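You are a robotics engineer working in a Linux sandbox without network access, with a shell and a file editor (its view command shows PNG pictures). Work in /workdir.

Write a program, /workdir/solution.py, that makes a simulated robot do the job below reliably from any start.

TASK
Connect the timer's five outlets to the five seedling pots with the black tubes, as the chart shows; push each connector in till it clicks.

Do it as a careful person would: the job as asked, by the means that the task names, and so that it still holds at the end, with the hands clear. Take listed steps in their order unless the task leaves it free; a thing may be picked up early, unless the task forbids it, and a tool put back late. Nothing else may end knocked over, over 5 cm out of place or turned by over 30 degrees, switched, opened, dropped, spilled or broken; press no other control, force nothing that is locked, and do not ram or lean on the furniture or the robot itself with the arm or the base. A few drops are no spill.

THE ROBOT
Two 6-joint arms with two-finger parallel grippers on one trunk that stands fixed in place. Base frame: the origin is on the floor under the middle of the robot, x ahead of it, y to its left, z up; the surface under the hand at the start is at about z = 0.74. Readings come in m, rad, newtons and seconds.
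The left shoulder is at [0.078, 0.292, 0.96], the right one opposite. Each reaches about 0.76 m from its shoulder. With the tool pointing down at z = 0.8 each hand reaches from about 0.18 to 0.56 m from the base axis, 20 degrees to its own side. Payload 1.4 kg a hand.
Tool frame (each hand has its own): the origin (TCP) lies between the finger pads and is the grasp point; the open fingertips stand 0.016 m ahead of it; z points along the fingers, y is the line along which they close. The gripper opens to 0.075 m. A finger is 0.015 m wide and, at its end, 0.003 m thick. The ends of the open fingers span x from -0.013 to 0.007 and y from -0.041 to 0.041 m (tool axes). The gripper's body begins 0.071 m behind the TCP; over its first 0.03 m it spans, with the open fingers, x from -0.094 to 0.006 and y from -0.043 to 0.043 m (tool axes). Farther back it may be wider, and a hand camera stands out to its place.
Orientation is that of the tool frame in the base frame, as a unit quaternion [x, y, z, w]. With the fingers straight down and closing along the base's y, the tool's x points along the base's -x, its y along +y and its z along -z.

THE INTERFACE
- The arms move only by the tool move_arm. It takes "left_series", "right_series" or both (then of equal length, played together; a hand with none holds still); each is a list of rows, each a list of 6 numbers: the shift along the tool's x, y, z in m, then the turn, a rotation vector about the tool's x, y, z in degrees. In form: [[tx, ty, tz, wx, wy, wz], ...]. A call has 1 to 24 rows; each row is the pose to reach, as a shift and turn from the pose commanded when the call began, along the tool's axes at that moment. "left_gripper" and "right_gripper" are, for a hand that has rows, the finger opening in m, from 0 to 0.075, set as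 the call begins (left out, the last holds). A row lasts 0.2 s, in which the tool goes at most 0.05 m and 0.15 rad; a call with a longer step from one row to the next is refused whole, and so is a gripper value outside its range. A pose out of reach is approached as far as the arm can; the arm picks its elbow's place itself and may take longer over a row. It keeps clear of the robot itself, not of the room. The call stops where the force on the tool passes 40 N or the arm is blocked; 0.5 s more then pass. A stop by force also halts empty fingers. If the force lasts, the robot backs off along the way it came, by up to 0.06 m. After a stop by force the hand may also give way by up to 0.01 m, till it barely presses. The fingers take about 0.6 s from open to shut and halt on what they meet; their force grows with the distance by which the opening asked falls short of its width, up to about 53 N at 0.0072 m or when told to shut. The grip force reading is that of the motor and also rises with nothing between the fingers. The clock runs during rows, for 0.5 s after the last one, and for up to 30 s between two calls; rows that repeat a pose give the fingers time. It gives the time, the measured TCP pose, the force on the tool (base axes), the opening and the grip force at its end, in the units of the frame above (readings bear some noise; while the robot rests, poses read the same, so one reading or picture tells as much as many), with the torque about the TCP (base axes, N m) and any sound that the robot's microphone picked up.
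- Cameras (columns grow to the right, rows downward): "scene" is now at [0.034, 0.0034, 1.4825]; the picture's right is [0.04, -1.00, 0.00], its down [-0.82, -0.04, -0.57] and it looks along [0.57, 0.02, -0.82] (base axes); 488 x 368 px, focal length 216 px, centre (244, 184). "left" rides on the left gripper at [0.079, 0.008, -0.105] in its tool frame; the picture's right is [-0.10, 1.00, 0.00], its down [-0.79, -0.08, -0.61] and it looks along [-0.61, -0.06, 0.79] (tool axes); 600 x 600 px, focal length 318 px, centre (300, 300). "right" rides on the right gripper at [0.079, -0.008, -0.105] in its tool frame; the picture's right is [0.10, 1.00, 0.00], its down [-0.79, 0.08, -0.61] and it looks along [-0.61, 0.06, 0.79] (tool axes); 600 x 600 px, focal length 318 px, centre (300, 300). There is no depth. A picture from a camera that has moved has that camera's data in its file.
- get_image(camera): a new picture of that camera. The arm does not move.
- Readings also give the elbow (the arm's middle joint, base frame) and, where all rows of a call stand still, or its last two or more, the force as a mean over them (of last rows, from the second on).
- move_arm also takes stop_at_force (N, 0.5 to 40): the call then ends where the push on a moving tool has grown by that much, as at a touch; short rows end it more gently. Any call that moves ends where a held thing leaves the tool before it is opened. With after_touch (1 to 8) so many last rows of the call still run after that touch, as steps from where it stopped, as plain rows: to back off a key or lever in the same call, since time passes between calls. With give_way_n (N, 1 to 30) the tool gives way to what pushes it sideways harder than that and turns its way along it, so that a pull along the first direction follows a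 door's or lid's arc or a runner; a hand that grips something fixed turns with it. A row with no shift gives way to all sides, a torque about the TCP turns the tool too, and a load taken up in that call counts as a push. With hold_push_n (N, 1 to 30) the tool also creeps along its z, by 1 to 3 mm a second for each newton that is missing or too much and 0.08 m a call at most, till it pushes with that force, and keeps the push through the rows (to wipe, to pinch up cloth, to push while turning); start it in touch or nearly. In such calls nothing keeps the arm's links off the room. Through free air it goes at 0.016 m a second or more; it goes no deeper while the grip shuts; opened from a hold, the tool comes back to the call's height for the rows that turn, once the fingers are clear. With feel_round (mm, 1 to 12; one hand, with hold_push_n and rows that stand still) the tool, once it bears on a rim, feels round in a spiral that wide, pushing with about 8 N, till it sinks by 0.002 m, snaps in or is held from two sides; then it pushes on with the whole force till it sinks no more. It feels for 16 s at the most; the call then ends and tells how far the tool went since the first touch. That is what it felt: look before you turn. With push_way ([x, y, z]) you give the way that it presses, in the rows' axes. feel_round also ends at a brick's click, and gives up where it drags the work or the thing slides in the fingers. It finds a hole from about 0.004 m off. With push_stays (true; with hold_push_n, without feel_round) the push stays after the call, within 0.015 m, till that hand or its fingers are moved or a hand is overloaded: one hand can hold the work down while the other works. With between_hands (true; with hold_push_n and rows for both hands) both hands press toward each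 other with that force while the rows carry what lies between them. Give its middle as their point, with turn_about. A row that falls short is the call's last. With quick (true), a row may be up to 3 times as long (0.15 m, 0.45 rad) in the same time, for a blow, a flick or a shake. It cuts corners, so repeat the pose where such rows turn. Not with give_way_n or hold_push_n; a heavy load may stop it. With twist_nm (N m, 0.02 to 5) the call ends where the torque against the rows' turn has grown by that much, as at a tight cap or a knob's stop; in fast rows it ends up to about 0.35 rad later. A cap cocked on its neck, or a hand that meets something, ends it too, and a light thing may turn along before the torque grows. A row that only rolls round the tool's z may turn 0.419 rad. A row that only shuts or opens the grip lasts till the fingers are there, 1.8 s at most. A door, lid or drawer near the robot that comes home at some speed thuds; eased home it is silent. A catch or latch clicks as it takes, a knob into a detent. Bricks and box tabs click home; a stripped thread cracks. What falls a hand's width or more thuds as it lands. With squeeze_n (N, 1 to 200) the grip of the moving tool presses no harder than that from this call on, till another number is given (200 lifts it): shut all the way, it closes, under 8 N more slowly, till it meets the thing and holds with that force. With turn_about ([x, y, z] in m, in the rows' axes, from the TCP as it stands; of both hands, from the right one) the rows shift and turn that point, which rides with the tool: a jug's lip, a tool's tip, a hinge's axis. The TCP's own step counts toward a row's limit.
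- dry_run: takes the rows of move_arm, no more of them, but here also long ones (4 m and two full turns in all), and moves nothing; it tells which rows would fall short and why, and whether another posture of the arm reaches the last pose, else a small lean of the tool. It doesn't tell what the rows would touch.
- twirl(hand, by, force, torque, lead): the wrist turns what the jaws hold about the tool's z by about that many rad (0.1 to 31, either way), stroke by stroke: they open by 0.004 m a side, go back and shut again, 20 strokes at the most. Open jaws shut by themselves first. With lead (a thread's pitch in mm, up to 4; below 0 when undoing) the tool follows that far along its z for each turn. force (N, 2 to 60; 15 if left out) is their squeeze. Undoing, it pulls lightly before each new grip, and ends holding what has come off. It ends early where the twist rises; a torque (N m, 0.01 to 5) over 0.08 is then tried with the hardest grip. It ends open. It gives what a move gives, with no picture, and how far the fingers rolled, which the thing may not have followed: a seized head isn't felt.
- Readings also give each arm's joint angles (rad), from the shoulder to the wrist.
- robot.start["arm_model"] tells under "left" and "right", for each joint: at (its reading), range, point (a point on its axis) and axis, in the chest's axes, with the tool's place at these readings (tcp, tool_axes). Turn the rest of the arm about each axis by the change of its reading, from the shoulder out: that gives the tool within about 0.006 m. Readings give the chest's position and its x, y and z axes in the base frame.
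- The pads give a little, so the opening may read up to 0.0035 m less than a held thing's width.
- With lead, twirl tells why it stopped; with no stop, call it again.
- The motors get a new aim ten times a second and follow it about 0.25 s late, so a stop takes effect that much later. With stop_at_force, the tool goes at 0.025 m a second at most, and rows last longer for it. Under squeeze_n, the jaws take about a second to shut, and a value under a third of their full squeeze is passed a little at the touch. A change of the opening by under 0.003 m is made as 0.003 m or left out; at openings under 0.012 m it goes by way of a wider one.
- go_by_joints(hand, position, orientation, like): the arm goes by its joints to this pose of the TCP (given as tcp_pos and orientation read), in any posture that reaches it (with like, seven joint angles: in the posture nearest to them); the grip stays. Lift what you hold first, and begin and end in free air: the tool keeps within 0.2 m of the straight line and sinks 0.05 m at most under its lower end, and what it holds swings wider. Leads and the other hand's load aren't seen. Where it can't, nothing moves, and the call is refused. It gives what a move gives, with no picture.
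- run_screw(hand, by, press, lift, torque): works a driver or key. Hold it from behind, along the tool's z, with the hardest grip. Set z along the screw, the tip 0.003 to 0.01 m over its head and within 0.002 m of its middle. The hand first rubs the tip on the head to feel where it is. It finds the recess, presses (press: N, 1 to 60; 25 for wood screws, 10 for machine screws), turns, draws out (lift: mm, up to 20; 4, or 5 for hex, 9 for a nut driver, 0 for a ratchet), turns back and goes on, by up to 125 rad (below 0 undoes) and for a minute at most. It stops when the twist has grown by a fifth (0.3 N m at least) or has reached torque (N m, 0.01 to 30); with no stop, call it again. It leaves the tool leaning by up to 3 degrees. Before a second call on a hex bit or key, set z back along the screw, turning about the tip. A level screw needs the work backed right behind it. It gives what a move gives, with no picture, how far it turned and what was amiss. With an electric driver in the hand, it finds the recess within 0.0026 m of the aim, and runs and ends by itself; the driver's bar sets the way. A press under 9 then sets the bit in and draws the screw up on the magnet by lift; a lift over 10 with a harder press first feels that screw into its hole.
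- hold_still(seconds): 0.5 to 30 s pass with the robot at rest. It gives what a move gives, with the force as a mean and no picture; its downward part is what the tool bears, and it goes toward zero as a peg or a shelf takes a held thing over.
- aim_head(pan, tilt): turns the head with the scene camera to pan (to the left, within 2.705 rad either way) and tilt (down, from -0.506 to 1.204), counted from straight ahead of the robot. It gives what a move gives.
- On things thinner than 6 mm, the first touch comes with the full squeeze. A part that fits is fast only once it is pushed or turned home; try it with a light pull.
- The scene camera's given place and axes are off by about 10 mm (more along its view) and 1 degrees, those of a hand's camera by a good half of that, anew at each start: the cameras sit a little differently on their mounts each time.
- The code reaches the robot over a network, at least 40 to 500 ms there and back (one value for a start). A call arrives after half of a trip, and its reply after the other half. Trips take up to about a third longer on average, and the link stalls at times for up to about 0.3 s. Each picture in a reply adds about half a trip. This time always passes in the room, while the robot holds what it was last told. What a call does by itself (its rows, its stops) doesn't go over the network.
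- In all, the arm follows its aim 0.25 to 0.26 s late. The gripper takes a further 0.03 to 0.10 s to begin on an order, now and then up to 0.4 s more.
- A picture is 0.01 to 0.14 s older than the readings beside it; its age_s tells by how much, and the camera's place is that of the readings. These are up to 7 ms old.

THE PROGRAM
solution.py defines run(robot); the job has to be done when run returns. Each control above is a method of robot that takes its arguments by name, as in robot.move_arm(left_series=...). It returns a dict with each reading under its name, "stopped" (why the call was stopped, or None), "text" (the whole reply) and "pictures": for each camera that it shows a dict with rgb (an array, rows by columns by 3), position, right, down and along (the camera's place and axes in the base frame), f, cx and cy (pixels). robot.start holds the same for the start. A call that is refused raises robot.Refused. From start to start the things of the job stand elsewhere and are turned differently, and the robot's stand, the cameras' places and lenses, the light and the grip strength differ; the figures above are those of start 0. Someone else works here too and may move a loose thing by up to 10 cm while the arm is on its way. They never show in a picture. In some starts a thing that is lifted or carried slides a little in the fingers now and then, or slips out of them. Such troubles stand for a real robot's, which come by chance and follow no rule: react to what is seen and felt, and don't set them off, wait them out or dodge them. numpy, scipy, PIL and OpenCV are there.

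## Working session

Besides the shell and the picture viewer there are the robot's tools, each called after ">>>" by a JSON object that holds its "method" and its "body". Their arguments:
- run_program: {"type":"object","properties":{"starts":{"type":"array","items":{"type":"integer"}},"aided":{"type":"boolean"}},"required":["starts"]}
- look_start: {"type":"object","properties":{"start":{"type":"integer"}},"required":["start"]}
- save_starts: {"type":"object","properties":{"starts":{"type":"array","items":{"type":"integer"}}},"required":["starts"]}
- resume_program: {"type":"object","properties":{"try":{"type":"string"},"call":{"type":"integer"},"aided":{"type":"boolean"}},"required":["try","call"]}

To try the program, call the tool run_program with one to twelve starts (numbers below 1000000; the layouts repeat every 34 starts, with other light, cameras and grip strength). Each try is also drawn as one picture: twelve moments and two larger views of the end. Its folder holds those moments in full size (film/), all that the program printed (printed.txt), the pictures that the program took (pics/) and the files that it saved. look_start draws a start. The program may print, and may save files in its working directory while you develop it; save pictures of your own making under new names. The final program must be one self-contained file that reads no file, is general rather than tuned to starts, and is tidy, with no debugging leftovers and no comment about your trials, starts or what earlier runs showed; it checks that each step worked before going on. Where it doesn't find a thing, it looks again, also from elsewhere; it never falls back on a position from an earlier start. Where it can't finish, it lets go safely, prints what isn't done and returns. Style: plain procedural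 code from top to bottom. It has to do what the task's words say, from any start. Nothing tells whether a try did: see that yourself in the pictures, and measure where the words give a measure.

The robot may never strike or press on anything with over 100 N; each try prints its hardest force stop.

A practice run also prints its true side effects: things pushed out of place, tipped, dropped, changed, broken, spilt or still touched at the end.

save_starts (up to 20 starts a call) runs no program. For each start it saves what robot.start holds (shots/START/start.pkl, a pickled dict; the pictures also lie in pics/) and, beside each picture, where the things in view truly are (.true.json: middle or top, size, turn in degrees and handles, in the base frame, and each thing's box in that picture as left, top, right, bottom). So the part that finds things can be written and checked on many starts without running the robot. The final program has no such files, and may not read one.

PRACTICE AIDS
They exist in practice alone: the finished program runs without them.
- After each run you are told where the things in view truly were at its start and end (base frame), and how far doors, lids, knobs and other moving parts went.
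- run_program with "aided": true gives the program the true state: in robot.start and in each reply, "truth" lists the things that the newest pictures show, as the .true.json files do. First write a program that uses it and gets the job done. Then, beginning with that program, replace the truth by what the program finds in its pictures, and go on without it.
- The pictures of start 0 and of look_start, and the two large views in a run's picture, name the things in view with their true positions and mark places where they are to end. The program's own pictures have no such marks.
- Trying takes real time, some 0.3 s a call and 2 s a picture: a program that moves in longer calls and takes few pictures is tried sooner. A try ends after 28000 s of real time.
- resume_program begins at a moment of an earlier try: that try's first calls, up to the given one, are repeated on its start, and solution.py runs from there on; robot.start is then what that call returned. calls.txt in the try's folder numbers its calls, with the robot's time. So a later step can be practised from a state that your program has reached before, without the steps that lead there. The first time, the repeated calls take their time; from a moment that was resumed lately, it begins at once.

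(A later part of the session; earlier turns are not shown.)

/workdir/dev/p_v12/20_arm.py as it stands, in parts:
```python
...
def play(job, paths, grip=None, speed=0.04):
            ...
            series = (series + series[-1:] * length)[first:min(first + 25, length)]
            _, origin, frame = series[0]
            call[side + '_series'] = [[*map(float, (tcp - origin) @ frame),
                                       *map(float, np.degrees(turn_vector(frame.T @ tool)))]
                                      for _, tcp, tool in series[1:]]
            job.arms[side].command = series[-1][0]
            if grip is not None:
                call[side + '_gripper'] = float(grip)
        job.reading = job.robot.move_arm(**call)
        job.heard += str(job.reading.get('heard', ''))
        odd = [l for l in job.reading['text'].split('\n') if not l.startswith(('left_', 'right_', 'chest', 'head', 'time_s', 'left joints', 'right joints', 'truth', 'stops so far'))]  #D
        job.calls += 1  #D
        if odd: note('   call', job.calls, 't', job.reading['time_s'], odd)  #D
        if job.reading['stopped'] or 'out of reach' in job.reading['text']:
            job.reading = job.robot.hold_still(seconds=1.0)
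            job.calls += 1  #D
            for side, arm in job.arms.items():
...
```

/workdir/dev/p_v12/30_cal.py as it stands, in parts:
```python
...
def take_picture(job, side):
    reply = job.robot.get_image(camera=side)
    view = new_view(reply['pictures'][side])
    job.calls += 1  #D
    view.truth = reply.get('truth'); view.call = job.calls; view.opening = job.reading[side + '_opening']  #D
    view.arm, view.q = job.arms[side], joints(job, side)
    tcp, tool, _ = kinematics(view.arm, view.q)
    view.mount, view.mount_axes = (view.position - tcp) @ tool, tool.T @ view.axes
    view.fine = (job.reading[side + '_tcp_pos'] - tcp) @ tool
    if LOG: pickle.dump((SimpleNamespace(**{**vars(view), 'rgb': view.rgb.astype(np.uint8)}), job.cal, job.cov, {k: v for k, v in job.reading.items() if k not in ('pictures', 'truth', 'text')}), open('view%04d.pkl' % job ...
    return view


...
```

View /workdir/runs/048_start438/film.png

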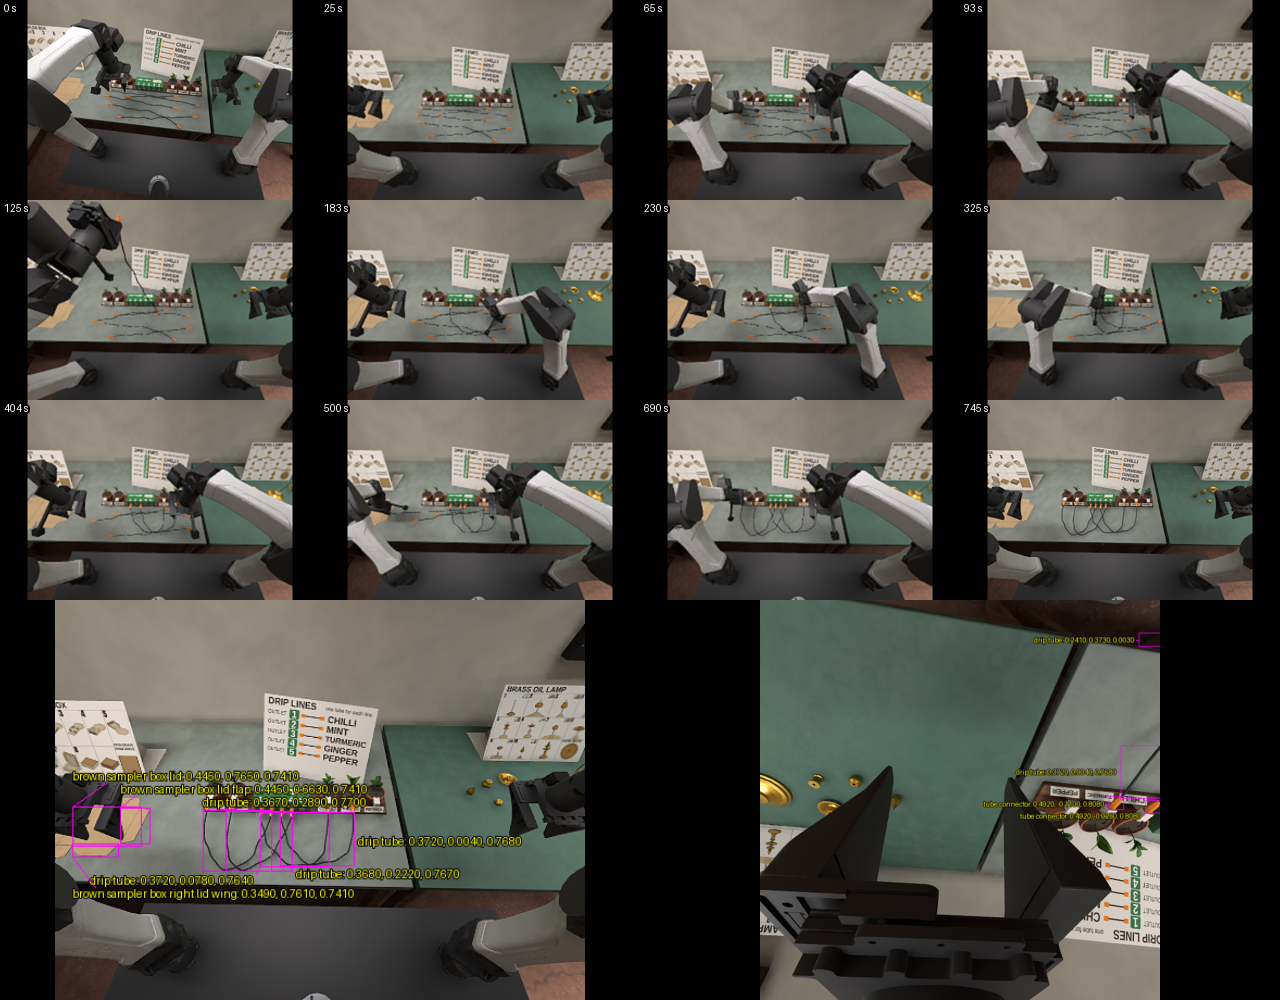

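```bash
cd /workdir && sed -n 736,1020p solution.py
```

```text
def new_job(robot):
    return SimpleNamespace(
        robot=robot, reading=robot.start, heard='', arms={side: new_arm(robot.start, side) for side in SIDES},
        cal=np.zeros(4 + 2 * len(ARM_SPREAD)), cov=np.diag(np.r_[BOARD_SPREAD, ARM_SPREAD, ARM_SPREAD] ** 2),
        lines=[], plugged=set(), pressed=set(), above={}, free=[], holds={}, loose=None, tried=[])


# ---------------------------------------------------------------- choosing what to do

def collides(job, position, axes, opening, margin=0.004):
    """Whether the gripper at this pose would touch the table, the board, a plugged connector or the robot's stand."""
    fingers = [[x, side * (opening / 2 + thickness), z]
               for z, front, thickness in FINGER for x in (0.006, front) for side in (-1, 1)]
    points = position + np.vstack([fingers, HAND]) @ axes.T
    x, y, z = from_board(job, points).T
    top = np.where((np.abs(y + 0.045) < 0.355) & (x > -margin), np.where(x > 0.015, 0.105, 0.046), -1.0)
    for hole in HOLES[list(job.plugged)]:
        top = np.where((x > -0.05) & (np.abs(y - hole[1]) < 0.012), np.maximum(top, hole[2] + 0.01), top)
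    return (np.any(z < top) or np.any(z[len(fingers):] < 0.012 - OUTLET_HEIGHT)
            or np.any(np.all(np.abs(points) < STAND + margin, axis=1)))


def reaches(job, side, position, axes):
    return solve(job, side, position, axes)[1] < 0.002


def grasp_pose(connector, grasp):
    """The fingertips stand on the table beside the connector, a little behind its middle."""
    yaw = connector.yaw + grasp.twist
    axes = tool_axes(yaw, grasp.tilt, grasp.lean)
    drop = 0.0062 - 0.006 * abs(np.sin(np.radians(grasp.lean)))
    return connector.centre - 0.006 * heading(connector.yaw) - drop * UP - axes @ FINGERTIP, axes


def hanging_pose(job, side, place, lift=0.0):
    """The hand's pose from which the tube hangs over a place, with its lower end this far above the table."""
    x, y, _ = place - job.arms[side].chest - job.arms[side].points[1]
    yaw = np.degrees(np.arctan2(y, x))
    return np.r_[place[:2], TABLE_Z + HANGING + lift] + 0.03 * heading(yaw), tool_axes(yaw, 105)


def attempts(job, place, radius):
    """The grasps that have been tried near a place."""
    return [grasp for where, grasp in job.tried if np.linalg.norm(where - place) < radius]


def find_grasp(job, connector, sides, styles):
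    """The best of these ways of taking hold that one of the hands can make, and that has not often failed here."""
    options = []
    for side in sides:
        awkward = np.clip(-OUTWARD[side] * (connector.centre[1] / 0.3 + 0.5 * heading(connector.yaw)[1]), -0.3, 2)
        earlier = [grasp.style for grasp in attempts(job, connector.centre, 0.015) if grasp.side == side]
        for style in styles if sum(style in styles for style in earlier) < 3 or styles is ANY_GRASPS else ():
            cost, twist, tilt, lean = style
            options.append(SimpleNamespace(
                side=side, style=style, twist=twist, tilt=tilt, lean=lean, firm=style in FIRM_GRASPS,
                opening=0.026 + 0.0002 * abs(wrap(2 * twist) / 2) - 0.0001 * abs(lean),
                cost=cost + awkward + len(earlier) + 1.5 * earlier.count(style)))
    for grasp in sorted(options, key=lambda option: option.cost):
        position, axes = grasp_pose(connector, grasp)
        if not collides(job, position, axes, grasp.opening) and reaches(job, grasp.side, position, axes):
            return grasp
    return None


def hand_for(job, hole, toward):
    """The hand that plugs a hole: the one on this side (1 left, -1 right), unless it has to stretch its elbow."""
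    side = 'left' if toward > 0 else 'right'
    position, axes = on_board(job, HOLES[hole] + [-0.02, 0, 0.005]), tool_axes(np.degrees(job.cal[3]), TILT)
    bend = {hand: solve(job, hand, position, axes)[0][2] for hand in SIDES}
    return side if bend[side] >= min(0.85, bend[OTHER[side]]) else OTHER[side]


def plan_lines(job, sockets):
    """The lines in their order: inner sockets before outer ones, and first those whose outlet needs the far hand."""
    lines = []
    for outlet, socket in enumerate(sockets):
        way = int(np.sign(HOLES[socket, 1]))
        side = hand_for(job, outlet, way)
        lines.append(SimpleNamespace(outlet=outlet, socket=socket, way=way, side=side, patience=0))
    return sorted(lines, key=lambda line: (OUTWARD[line.side] == line.way, -line.way, abs(HOLES[line.socket, 1])))


def nearer_hand(connector):
    """The hand on the side to which a connector points."""
    return 'left' if heading(connector.yaw)[1] > 0 else 'right'


def guess_mates(job, tubes):
    """Pair the free connectors as the ends of so many nearly straight tubes. A lone one's mate is out of sight."""
    def misfit(one, other):
        span = one.centre - other.centre
        chord = np.degrees(np.arctan2(span[1], span[0]))
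        errors = (np.linalg.norm(span) - SPAN) / 0.006, wrap(one.yaw - chord) / 7, wrap(other.yaw + 180 - chord) / 7
        return np.log1p(np.square(errors)).sum()

    for connector in job.free:
        connector.lone = connector.urgent = len(job.free) < 2 * tubes
        connector.mate = None
    lefts, rights = ([c for c in job.free if nearer_hand(c) == side] for side in SIDES)
    misfits = np.reshape([misfit(a, b) for a in lefts for b in rights], (len(lefts), len(rights)))
    for row, column in zip(*linear_sum_assignment(misfits)):
        for connector, mate in itertools.permutations([lefts[row], rights[column]]):
            connector.mate, connector.lone, connector.urgent = mate, False, from_board(job, mate.centre)[0] < BRINK


def endangered(job, connector):
    """The far end of a tube that could be pushed off the table when this connector's tube is drawn out, if any.

    Such a tube crosses it or runs close beside it, and leads on the side of the table's edge. It has to lie somewhat
    ahead or behind, or else the far ends of the two could be mixed up.
    """
    def chord(end):
        ends = np.array([end.centre, end.mate.centre])
        return ends[np.argsort(ends[:, 1])].T

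    found, side = [], nearer_hand(connector)
    for other in job.free if connector.mate else ():
        if other.mate and nearer_hand(other) == side and from_board(job, other.centre)[0] < BRINK + 0.07:
            (own_x, own_y, _), (x, y, _) = chord(connector), chord(other)
            shared = np.array([max(own_y[0], y[0]), min(own_y[1], y[1])])[::-OUTWARD[side]]
            gaps = np.interp(shared, y, x) - np.interp(shared, own_y, own_x)
            if gaps[0] < 0.005 and gaps.max() > -0.02 and 0.025 < np.abs(own_y - y).max() < SPAN / 3:
                found.append((gaps[0], other.mate))
    return max(found, key=lambda entry: entry[0])[1] if found else None


def choose_end(job, lines):
    """The connector with which to start one of these lines, and the grasp for it.

    Those come first that would be hard to get at later: near the board or near the table's edge. Each hand's last
    tube is to end outside the plugged ones. A tube that may hang over the edge comes before all: it would slide off
    when disturbed.
    """
    options = [(np.inf, None, None)]
    guess_mates(job, len(lines))
    for connector in job.free:
        side = nearer_hand(connector)
        grasp = (find_grasp(job, connector, [side], FIRM_GRASPS) or find_grasp(job, connector, [side], ANY_GRASPS)
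                 or find_grasp(job, connector, [OTHER[side]], ANY_GRASPS))
        if grasp:
            x, y, _ = from_board(job, connector.centre)
            delay = 0 if lines[0].side == side else 2.5 if any(line.side == side for line in lines) else 5
            outward = (OUTWARD[side] * y - SPAN / 2) * (3 if all(line.side == side for line in lines) else -3)
            on_top = job.loose is not None and difference(connector, job.loose) < 0.05
            crowding = 2.5 * connector.clutter + (0 if on_top else np.interp(connector.clutter, [0.2, 0.3], [0, 5]))
            exposure = 8 * abs(x + 0.14) + np.interp(x, [-0.06, -0.03], [0, 3])
            cost = (delay + outward + crowding - exposure + 0.4 * grasp.cost + 0.5 * (not grasp.firm)
                    + 1.5 * (grasp.side != side) + 0.8 * len(attempts(job, connector.centre, 0.03)))
            options.append((cost - 12 * connector.urgent, connector, grasp))
    return min(options, key=lambda option: option[0])[1:]


def new_spot(job, centre, yaw):
    """A place for a connector on the table, at a cost for what lay there at the last survey."""
    spot = SimpleNamespace(centre=np.r_[centre[:2], LYING_Z], yaw=yaw, axes=connector_axes(yaw))
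    view = job.above['left' if from_board(job, centre)[1] > 0 else 'right']
    spot.cost = 10 - 10 * sample(view, view.bare, spot, np.linspace(-0.025, 0.025, 9), np.linspace(-0.022, 0.022, 9))
    spot.cost += 20 * max(STAND[0] + 0.09 - centre[0], 0) + 0.5 * len(attempts(job, spot.centre, 0.02))
    return spot


def choose_landing(job, side, outlet, way):
    """Where the lower end of the hanging tube will lie once the upper one is in an outlet.

    It is set down at the spot's foot. The foot and its way inward keep clear of anything dark, such as a gap in the
    table, into which the connector would sink.
    """
    spots = []
    for x, reach in itertools.product(np.arange(-0.155, -0.1, 0.015), np.arange(0.3, 0.43, 0.02)):
        spot = new_spot(job, on_board(job, HOLES[outlet] + [x, way * min(reach, 0.38), 0]), 75 * way)
        spot.foot = np.r_[on_board(job, HOLES[outlet] + [x, way * reach, 0])[:2], LYING_Z]
        spot.cost += sum(0.7 * new_spot(job, spot.foot + aside * way * LEFT, 0).cost
                         for aside in (-0.065, -0.025, 0.025))
        miss = solve(job, side, *hanging_pose(job, side, spot.foot, 0.03))[1]
        spot.cost += 8 * abs(x + 0.13) - 15 * reach + 60 * miss
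        spots.append(spot)
    return min(spots, key=lambda spot: spot.cost)


def choose_spot(job, side, taker, pivot, length, longest):
    """A clear place for the held connector, with its tube drawn out from a pivot, where the taker's hand can get it.

    Returns the spot and the hand's pose for laying it there.
    """
    (tcp, tool), lying, spots = job.holds[side].pose, job.holds[side].lying, []
    bearing = np.degrees(np.arctan2(*(hand_pose(job, side)[0] - pivot)[1::-1]))
    for reach, yaw in itertools.product(np.arange(length - 0.2, longest, 0.02), range(-180, 180, 2)):
        centre = pivot + reach * heading(yaw)
        x, y, _ = from_board(job, centre)
        if -0.22 < x < -0.05 and -0.54 < y < 0.48:
            spots.append(new_spot(job, centre, yaw))
            slack = max(10 * (length - reach), 3 * (reach - length))
            spots[-1].cost += slack + 0.02 * abs(wrap(yaw - bearing)) + 3 * abs(x + 0.12)
    fallback = None
    for spot in sorted(spots, key=lambda spot: spot.cost)[:250]:
        swing = turn(UP * np.radians(spot.yaw - lying.yaw))
        position, axes = spot.centre + swing @ (tcp - lying.centre), swing @ tool
        if not collides(job, position, axes, 0.03) and reaches(job, side, position, axes):
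            fallback = fallback or (spot, position, axes)
            if find_grasp(job, spot, [taker], FIRM_GRASPS[:9]):
                return spot, position, axes
    return fallback or (lying, tcp, tool)


def likeliest_mate(job, line):
    """The free connector that lies near where a line's loose end is expected and was not there before, if any."""
    def cost(connector):
        novelty = min([0.03] + [difference(connector, old) for old in line.strangers])
        return difference(connector, line.expected) - 3 * novelty + 0.02 * len(attempts(job, connector.centre, 0.01))

    candidates = [c for c in job.free if np.linalg.norm(c.centre - on_board(job, HOLES[line.outlet])) < TAUT + 0.03]
    return min((c for c in candidates if cost(c) < 0.08), key=cost, default=None)


# ---------------------------------------------------------------- taking hold

def holding(job, side):
    """Whether a hand still has the connector that it took."""
    if side in job.holds and job.reading[side + '_opening'] < 0.009:
        job.loose = SimpleNamespace(centre=hand_pose(job, side)[0], yaw=job.holds.pop(side).lying.yaw)
        print('A connector has slipped out of the %s hand.' % side)
    return side in job.holds


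def make_room(job, side, place):
    """Move the other hand outward if it is over the place where this hand is to work."""
    other = OTHER[side]
    position, axes = hand_pose(job, other)
    short = 0.24 - (position[1] - place[1]) * OUTWARD[other]
    if short > 0.02:
        move(job, {other: [(position + short * OUTWARD[other] * LEFT, axes)]})


def still_plugged(job, hole):
    """Whether a connector is seen in a hole. A finger may have hidden it from above, so a hand looks closely too."""
    if max(seated(job, view, hole) for view in job.above.values()) > 0.3:
        return True
    side = hand_for(job, hole, HOLES[hole, 1])
    make_room(job, side, on_board(job, HOLES[hole]))
    view = classify(look_from(job, side, (-0.1, HOLES[hole, 1], 0.89), 0, 30, 1))
    return seated(job, view, hole) > 0.3


def survey(job, look):
    """Look down on the table with both hands: which connectors are still plugged in, and which lie free."""
    for _ in range(2):  # a second time if the arms got in each other's way
        if move(job, {side: overhead(job, side, look) for side in SIDES}, WIDE, rest=1):
            break
    job.above = {side: register(job, take_picture(job, side)) for side in SIDES}
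    for side, view in job.above.items():
        corner = on_board(job, [-0.02, 0.15 + 0.24 * OUTWARD[side], LYING_Z - job.cal[2]])
        table = rectify(view, view.rgb, corner, -0.004 * FORWARD, -0.004 * LEFT, (60, 75))
        if table.any(2).mean() > 0.3:
            view.arm.gray = np.median(table[table.any(2)], axis=0)
        classify(view)
    for line in job.lines:
        for hole in job.plugged & {line.outlet, line.socket}:
            if not still_plugged(job, hole):
                print('The tube of outlet %d has come out at one end.' % (line.outlet + 1))
                job.plugged.remove(hole)
                line.patience = 0
    job.free = merge([c for view in job.above.values() for c in find_connectors(job, view)])


def pick(job, connector, grasp):
    """Close in on a connector with the hand's camera and shut the fingers on it. Returns it as last seen, or None."""
    side, target = grasp.side, connector
    make_room(job, side, connector.centre)
    for _ in range(3):
        position, axes = grasp_pose(connector, grasp)
        if collides(job, position, axes, grasp.opening, 0.001):
            return None
        move(job, {side: transit(job, side, position + 0.075 * UP, axes)}, grasp.opening, rest=1)
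        sightings = find_connectors(job, register(job, take_picture(job, side)), connector)
        sightings = [c for c in sightings if min(job.free, key=lambda old: difference(old, c)) is target]
        seen = min(sightings, key=lambda c: difference(c, connector), default=None)
        if seen is None or difference(seen, connector) > 0.045:
            return None
        settled, connector = difference(seen, connector) < 0.015, seen
        if settled:
            break
    position, axes = grasp_pose(connector, grasp)
    if np.linalg.norm(hand_pose(job, side)[0] - position - 0.075 * UP) > 0.03:
        return None
```

```bash
cd /workdir && cat > dev/pv.py <<'E'
import sys,glob,os
from PIL import Image, ImageDraw
run=sys.argv[1]; cols=int(sys.argv[2]); size=int(sys.argv[3]); ims=[]
for a in sys.argv[4:]:
    if a[0]=='f':
        p=glob.glob(f'runs/{run}/film/{a[1:]}_*')[0]; im=Image.open(p).convert('RGB'); w,h=im.size; im=im.crop((w*.15,h*.2,w*.85,h*.9)).resize((size,int(size*.75)))
    else:
        p=glob.glob(f'runs/{run}/pics/{int(a):03d}_*.png')[0]; im=Image.open(p).convert('RGB').rotate(180).crop((0,150,600,600)).resize((size,int(size*.75)))
    ImageDraw.Draw(im).text((5,5),os.path.basename(p),fill=(255,255,0)); ims.append(im)
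W=Image.new('RGB',(cols*size,-(-len(ims)//cols)*int(size*.75)))
for i,im in enumerate(ims): W.paste(im,(size*(i%cols),int(size*.75)*(i//cols)))
W.save('tmp/a.png')
E
python3 dev/pv.py 048_start438 4 480 33 34 184 185 217 218 220 229 250 251 253 261 281 282 284 293 f08 f09 314 315; cp tmp/a.png tmp/b.png; awk '{print}' runs/048_start438/calls.txt | sed -n 165,265p | tr '\n' ';' | sed 's/move_arm/m/g; s/get_image/IMG/g'
```

```text
165 375.2 s m;166 375.7 s IMG;167 377.7 s m;168 378.2 s IMG;169 380.2 s m;170 382.1 s m;171 383.6 s m;172 386.6 s m;173 389.7 s m;174 392.9 s m;175 397.0 s m;176 398.2 s m;177 400.1 s m;178 401.8 s m;179 404.5 s m;180 405.0 s IMG;181 405.9 s IMG;182 412.0 s m;183 412.6 s IMG;184 416.8 s m;185 418.0 s m;186 419.2 s m;187 420.7 s m;188 422.4 s m;189 424.2 s m;190 425.8 s m;191 426.3 s IMG;192 432.5 s m;193 436.4 s m;194 437.8 s m;195 443.8 s m;196 447.4 s m;197 449.4 s m;198 449.9 s IMG;199 452.0 s m;200 453.6 s m;201 455.2 s m;202 458.2 s m;203 461.2 s m;204 464.4 s m;205 468.6 s m;206 469.8 s m;207 471.6 s m;208 473.4 s m;209 477.0 s m;210 477.5 s IMG;211 478.3 s IMG;212 483.2 s m;213 483.7 s IMG;214 486.1 s m;215 487.3 s m;216 488.5 s m;217 489.8 s m;218 491.8 s m;219 493.7 s m;220 495.3 s m;221 495.8 s IMG;222 500.1 s m;223 502.4 s m;224 507.4 s m;225 509.2 s m;226 509.7 s IMG;227 511.7 s m;228 513.4 s m;229 515.0 s m;230 518.0 s m;231 521.2 s m;232 524.3 s m;233 527.5 s m;234 531.5 s m;235 532.7 s m;236 534.3 s m;237 536.1 s m;238 538.9 s m;239 539.3 s IMG;240 540.2 s IMG;241 546.6 s m;242 547.1 s IMG;243 550.0 s m;244 551.2 s m;245 552.3 s m;246 553.8 s m;247 555.6 s m;248 557.4 s m;249 559.0 s m;250 559.5 s IMG;251 565.7 s m;252 568.0 s m;253 573.9 s m;254 576.9 s m;255 579.0 s m;256 579.4 s IMG;257 581.6 s m;258 583.4 s m;259 585.1 s m;260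 588.1 s m;261 591.4 s m;262 594.4 s m;263 597.6 s m;264 600.8 s m;265 604.7 s m;
```

View /workdir/tmp/b.png

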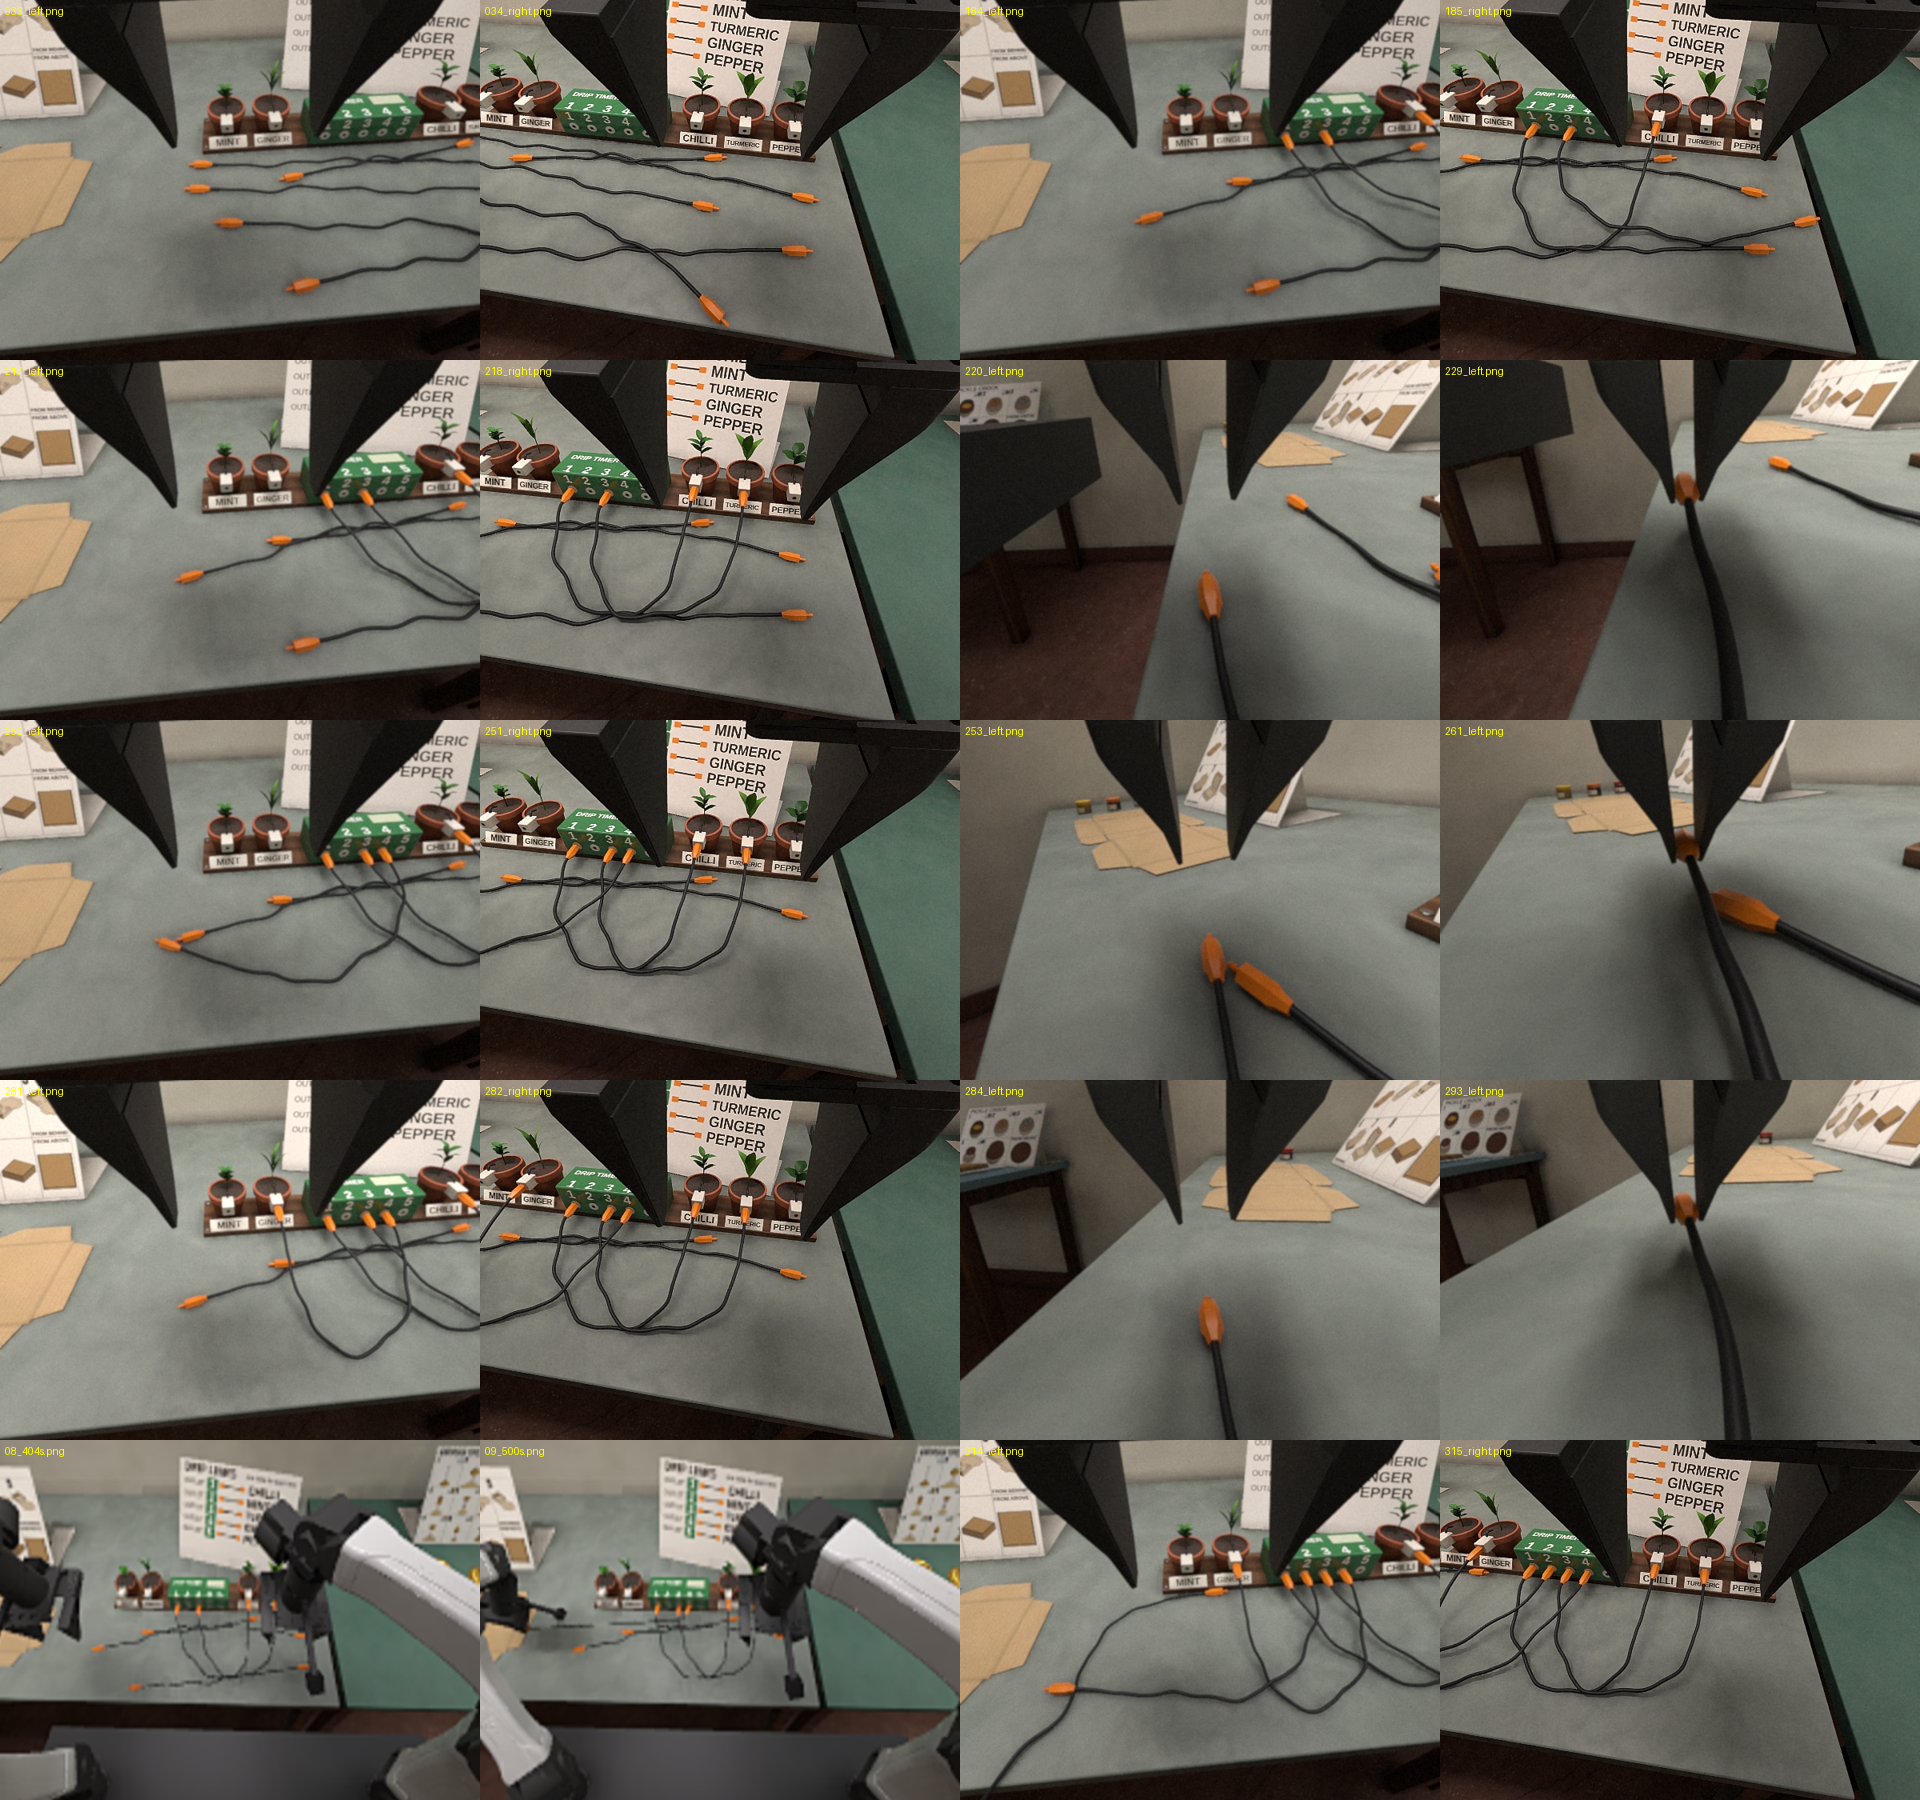

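View /workdir/runs/048_start427/film.png

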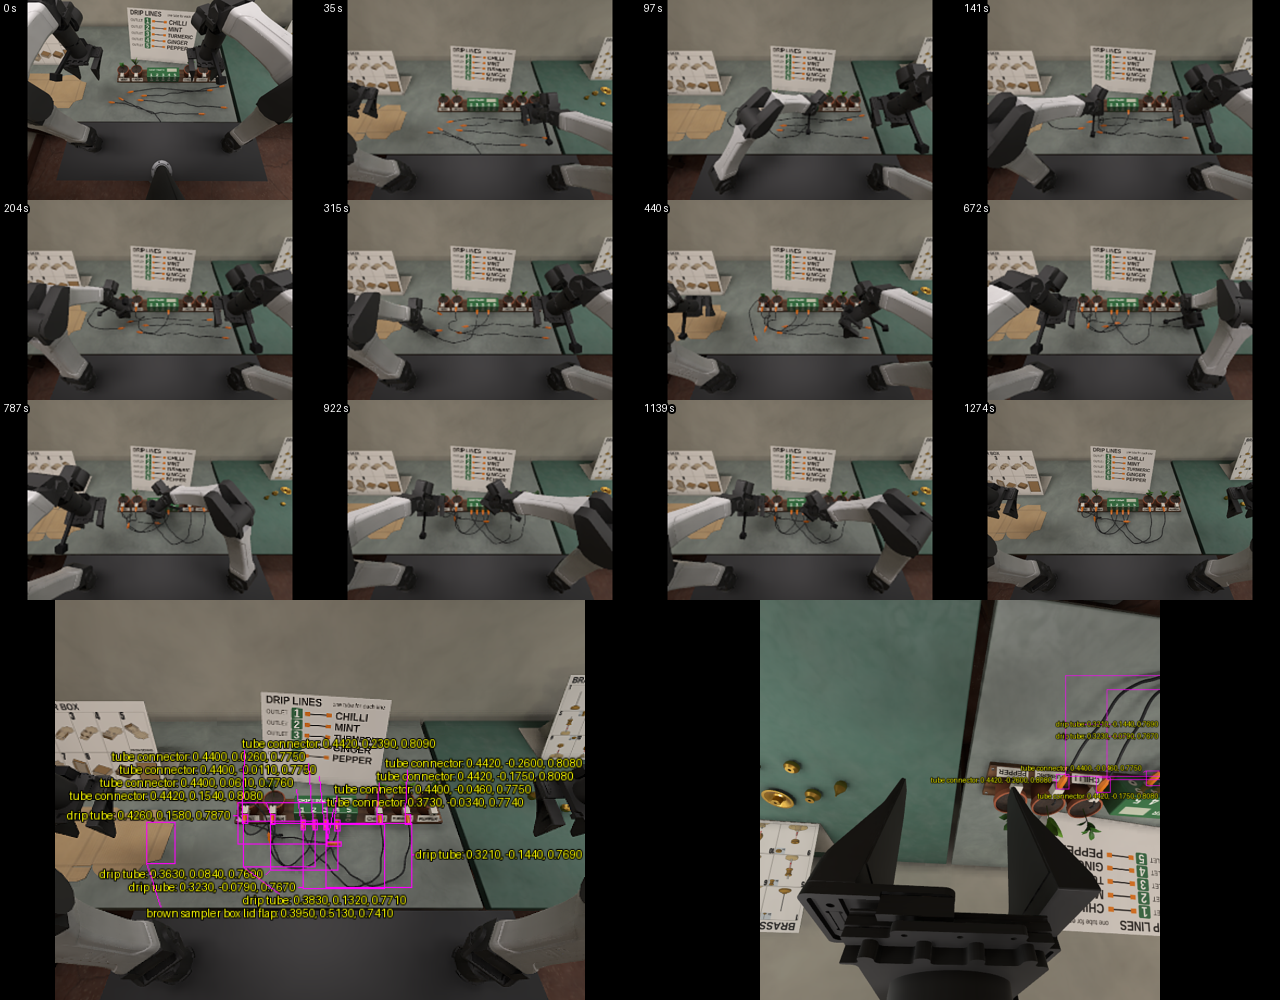

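```bash
cd /workdir && ls runs/048_start427/pics | grep png | tr '\n' ' ' | sed 's/.png//g; s/_left/L/g; s/_right/R/g'; python3 dev/pv.py 048_start438 4 480 299 314 318 326 331 341 348 368; cp tmp/a.png tmp/b.png
```

```text
000L 000R 000_scene 003_scene 005L 008L 010L 013L 015L 019R 022R 024R 027R 029R 033L 034R 037L 046L 056L 074L 075R 078L 088L 094L 108L 109R 112R 127L 128R 131L 145L 147R 149L 158L 165L 183L 184R 186L 194L 200L 215L 216R 218L 232L 233R 237R 254L 255R 260L 265R 278L 279R 282R 286R 300L 301R 305R 318L 319R 322R 330R 338R 350L 352R 354R 362R 367R 381L 382R 384R 393R 400R 414L 415R 417R 425R 431R 444L 445R 449R 459L 460R 463R 477L 478R 480L 481R 483L 485R 489L 490R 492L 493R 495L 497R 500R 504L 505R 507L 508R 510L 512R 514R 518L 519R 521L 522R 524L 526R 531L 532R 534L 535R 537L 539R 543L 544R 546L 547R 549R 551R 555L 556R 558L 559R 562L 564R 568L 569R 571L 572R 574L 576R 580L 581R 583L 584R 586L 588R 593L 594R 596L 597R 599R 601R 605L 606R 608L 609R 611L 613R 617L 618R 620L 621R 623L 625R 630L 631R 633L 634R 636L 638R 640R 644L 645R 647L 648R 650L 652R 654R 658L 659R 661L 662R 664L 667R 671L 672R 674L 675R 677L 679R 683L 684R 686L 687R 689L 691R 693R 697L 698R 700L 701R 703L 705R 708R 712L 713R 715L 716R 718L 720R 724L 725R 727L 728R 730L 732R 736L 737R 739L 740R 742L 744R 749L 750R 
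```

View /workdir/tmp/b.png

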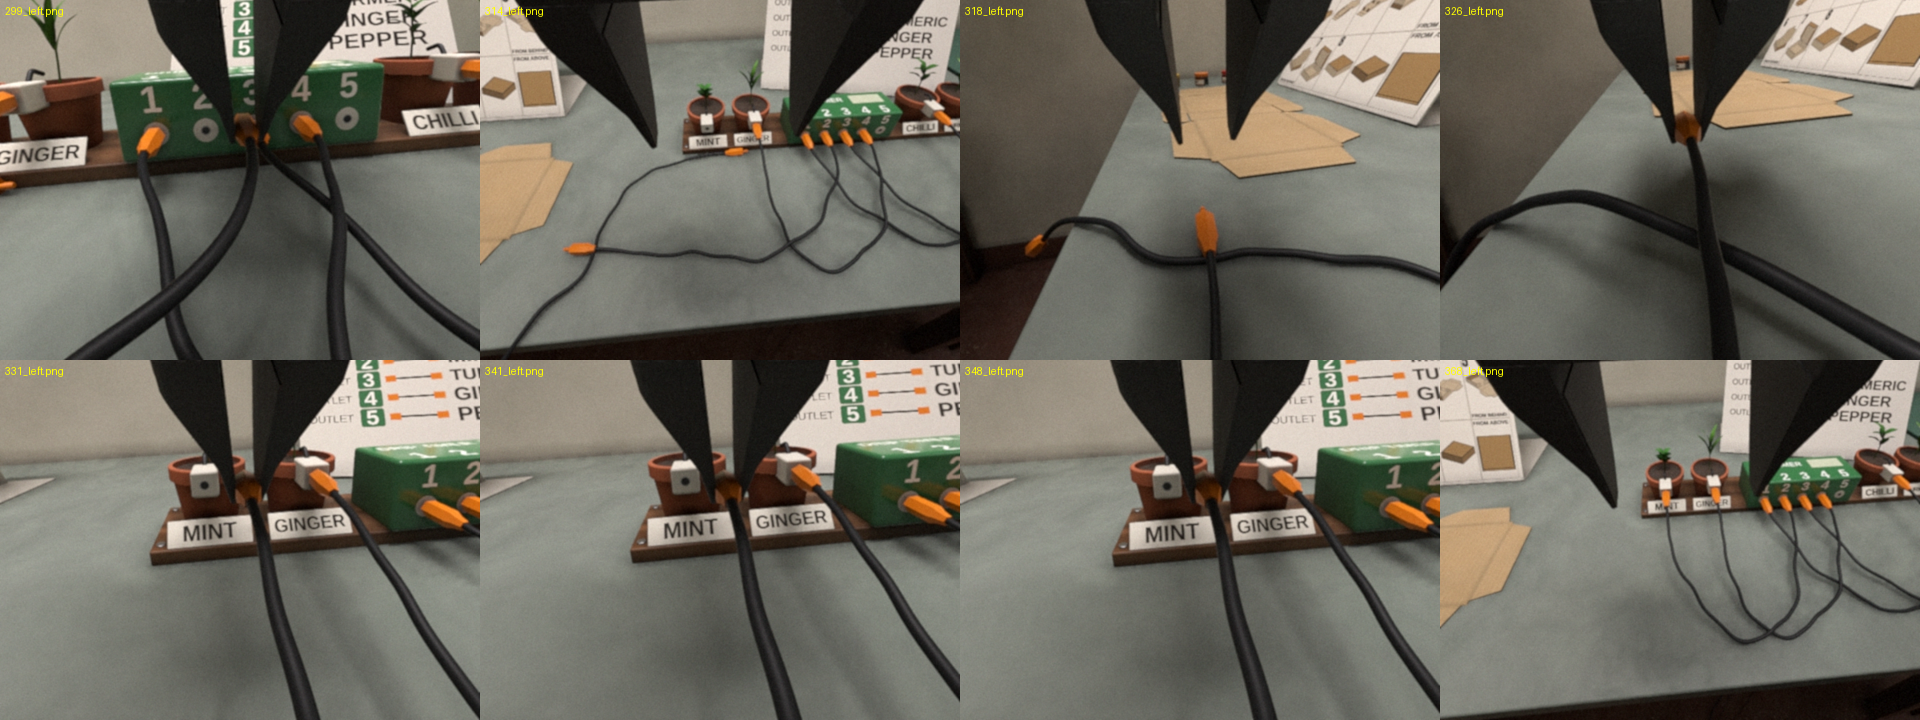

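```bash
cd /workdir && python3 dev/pv.py 048_start427 4 480 33 34 108 109 127 183 215 216 232 254 278 279 300 301 318 319 350 352 414 415 ; cp tmp/a.png tmp/b.png; python3 dev/pv.py 048_start427 4 480 444 445 449 459 460 463 477 478 485 489 497 500 512 514 749 750; cp tmp/a.png tmp/c.png
```

```text
(no output)
```

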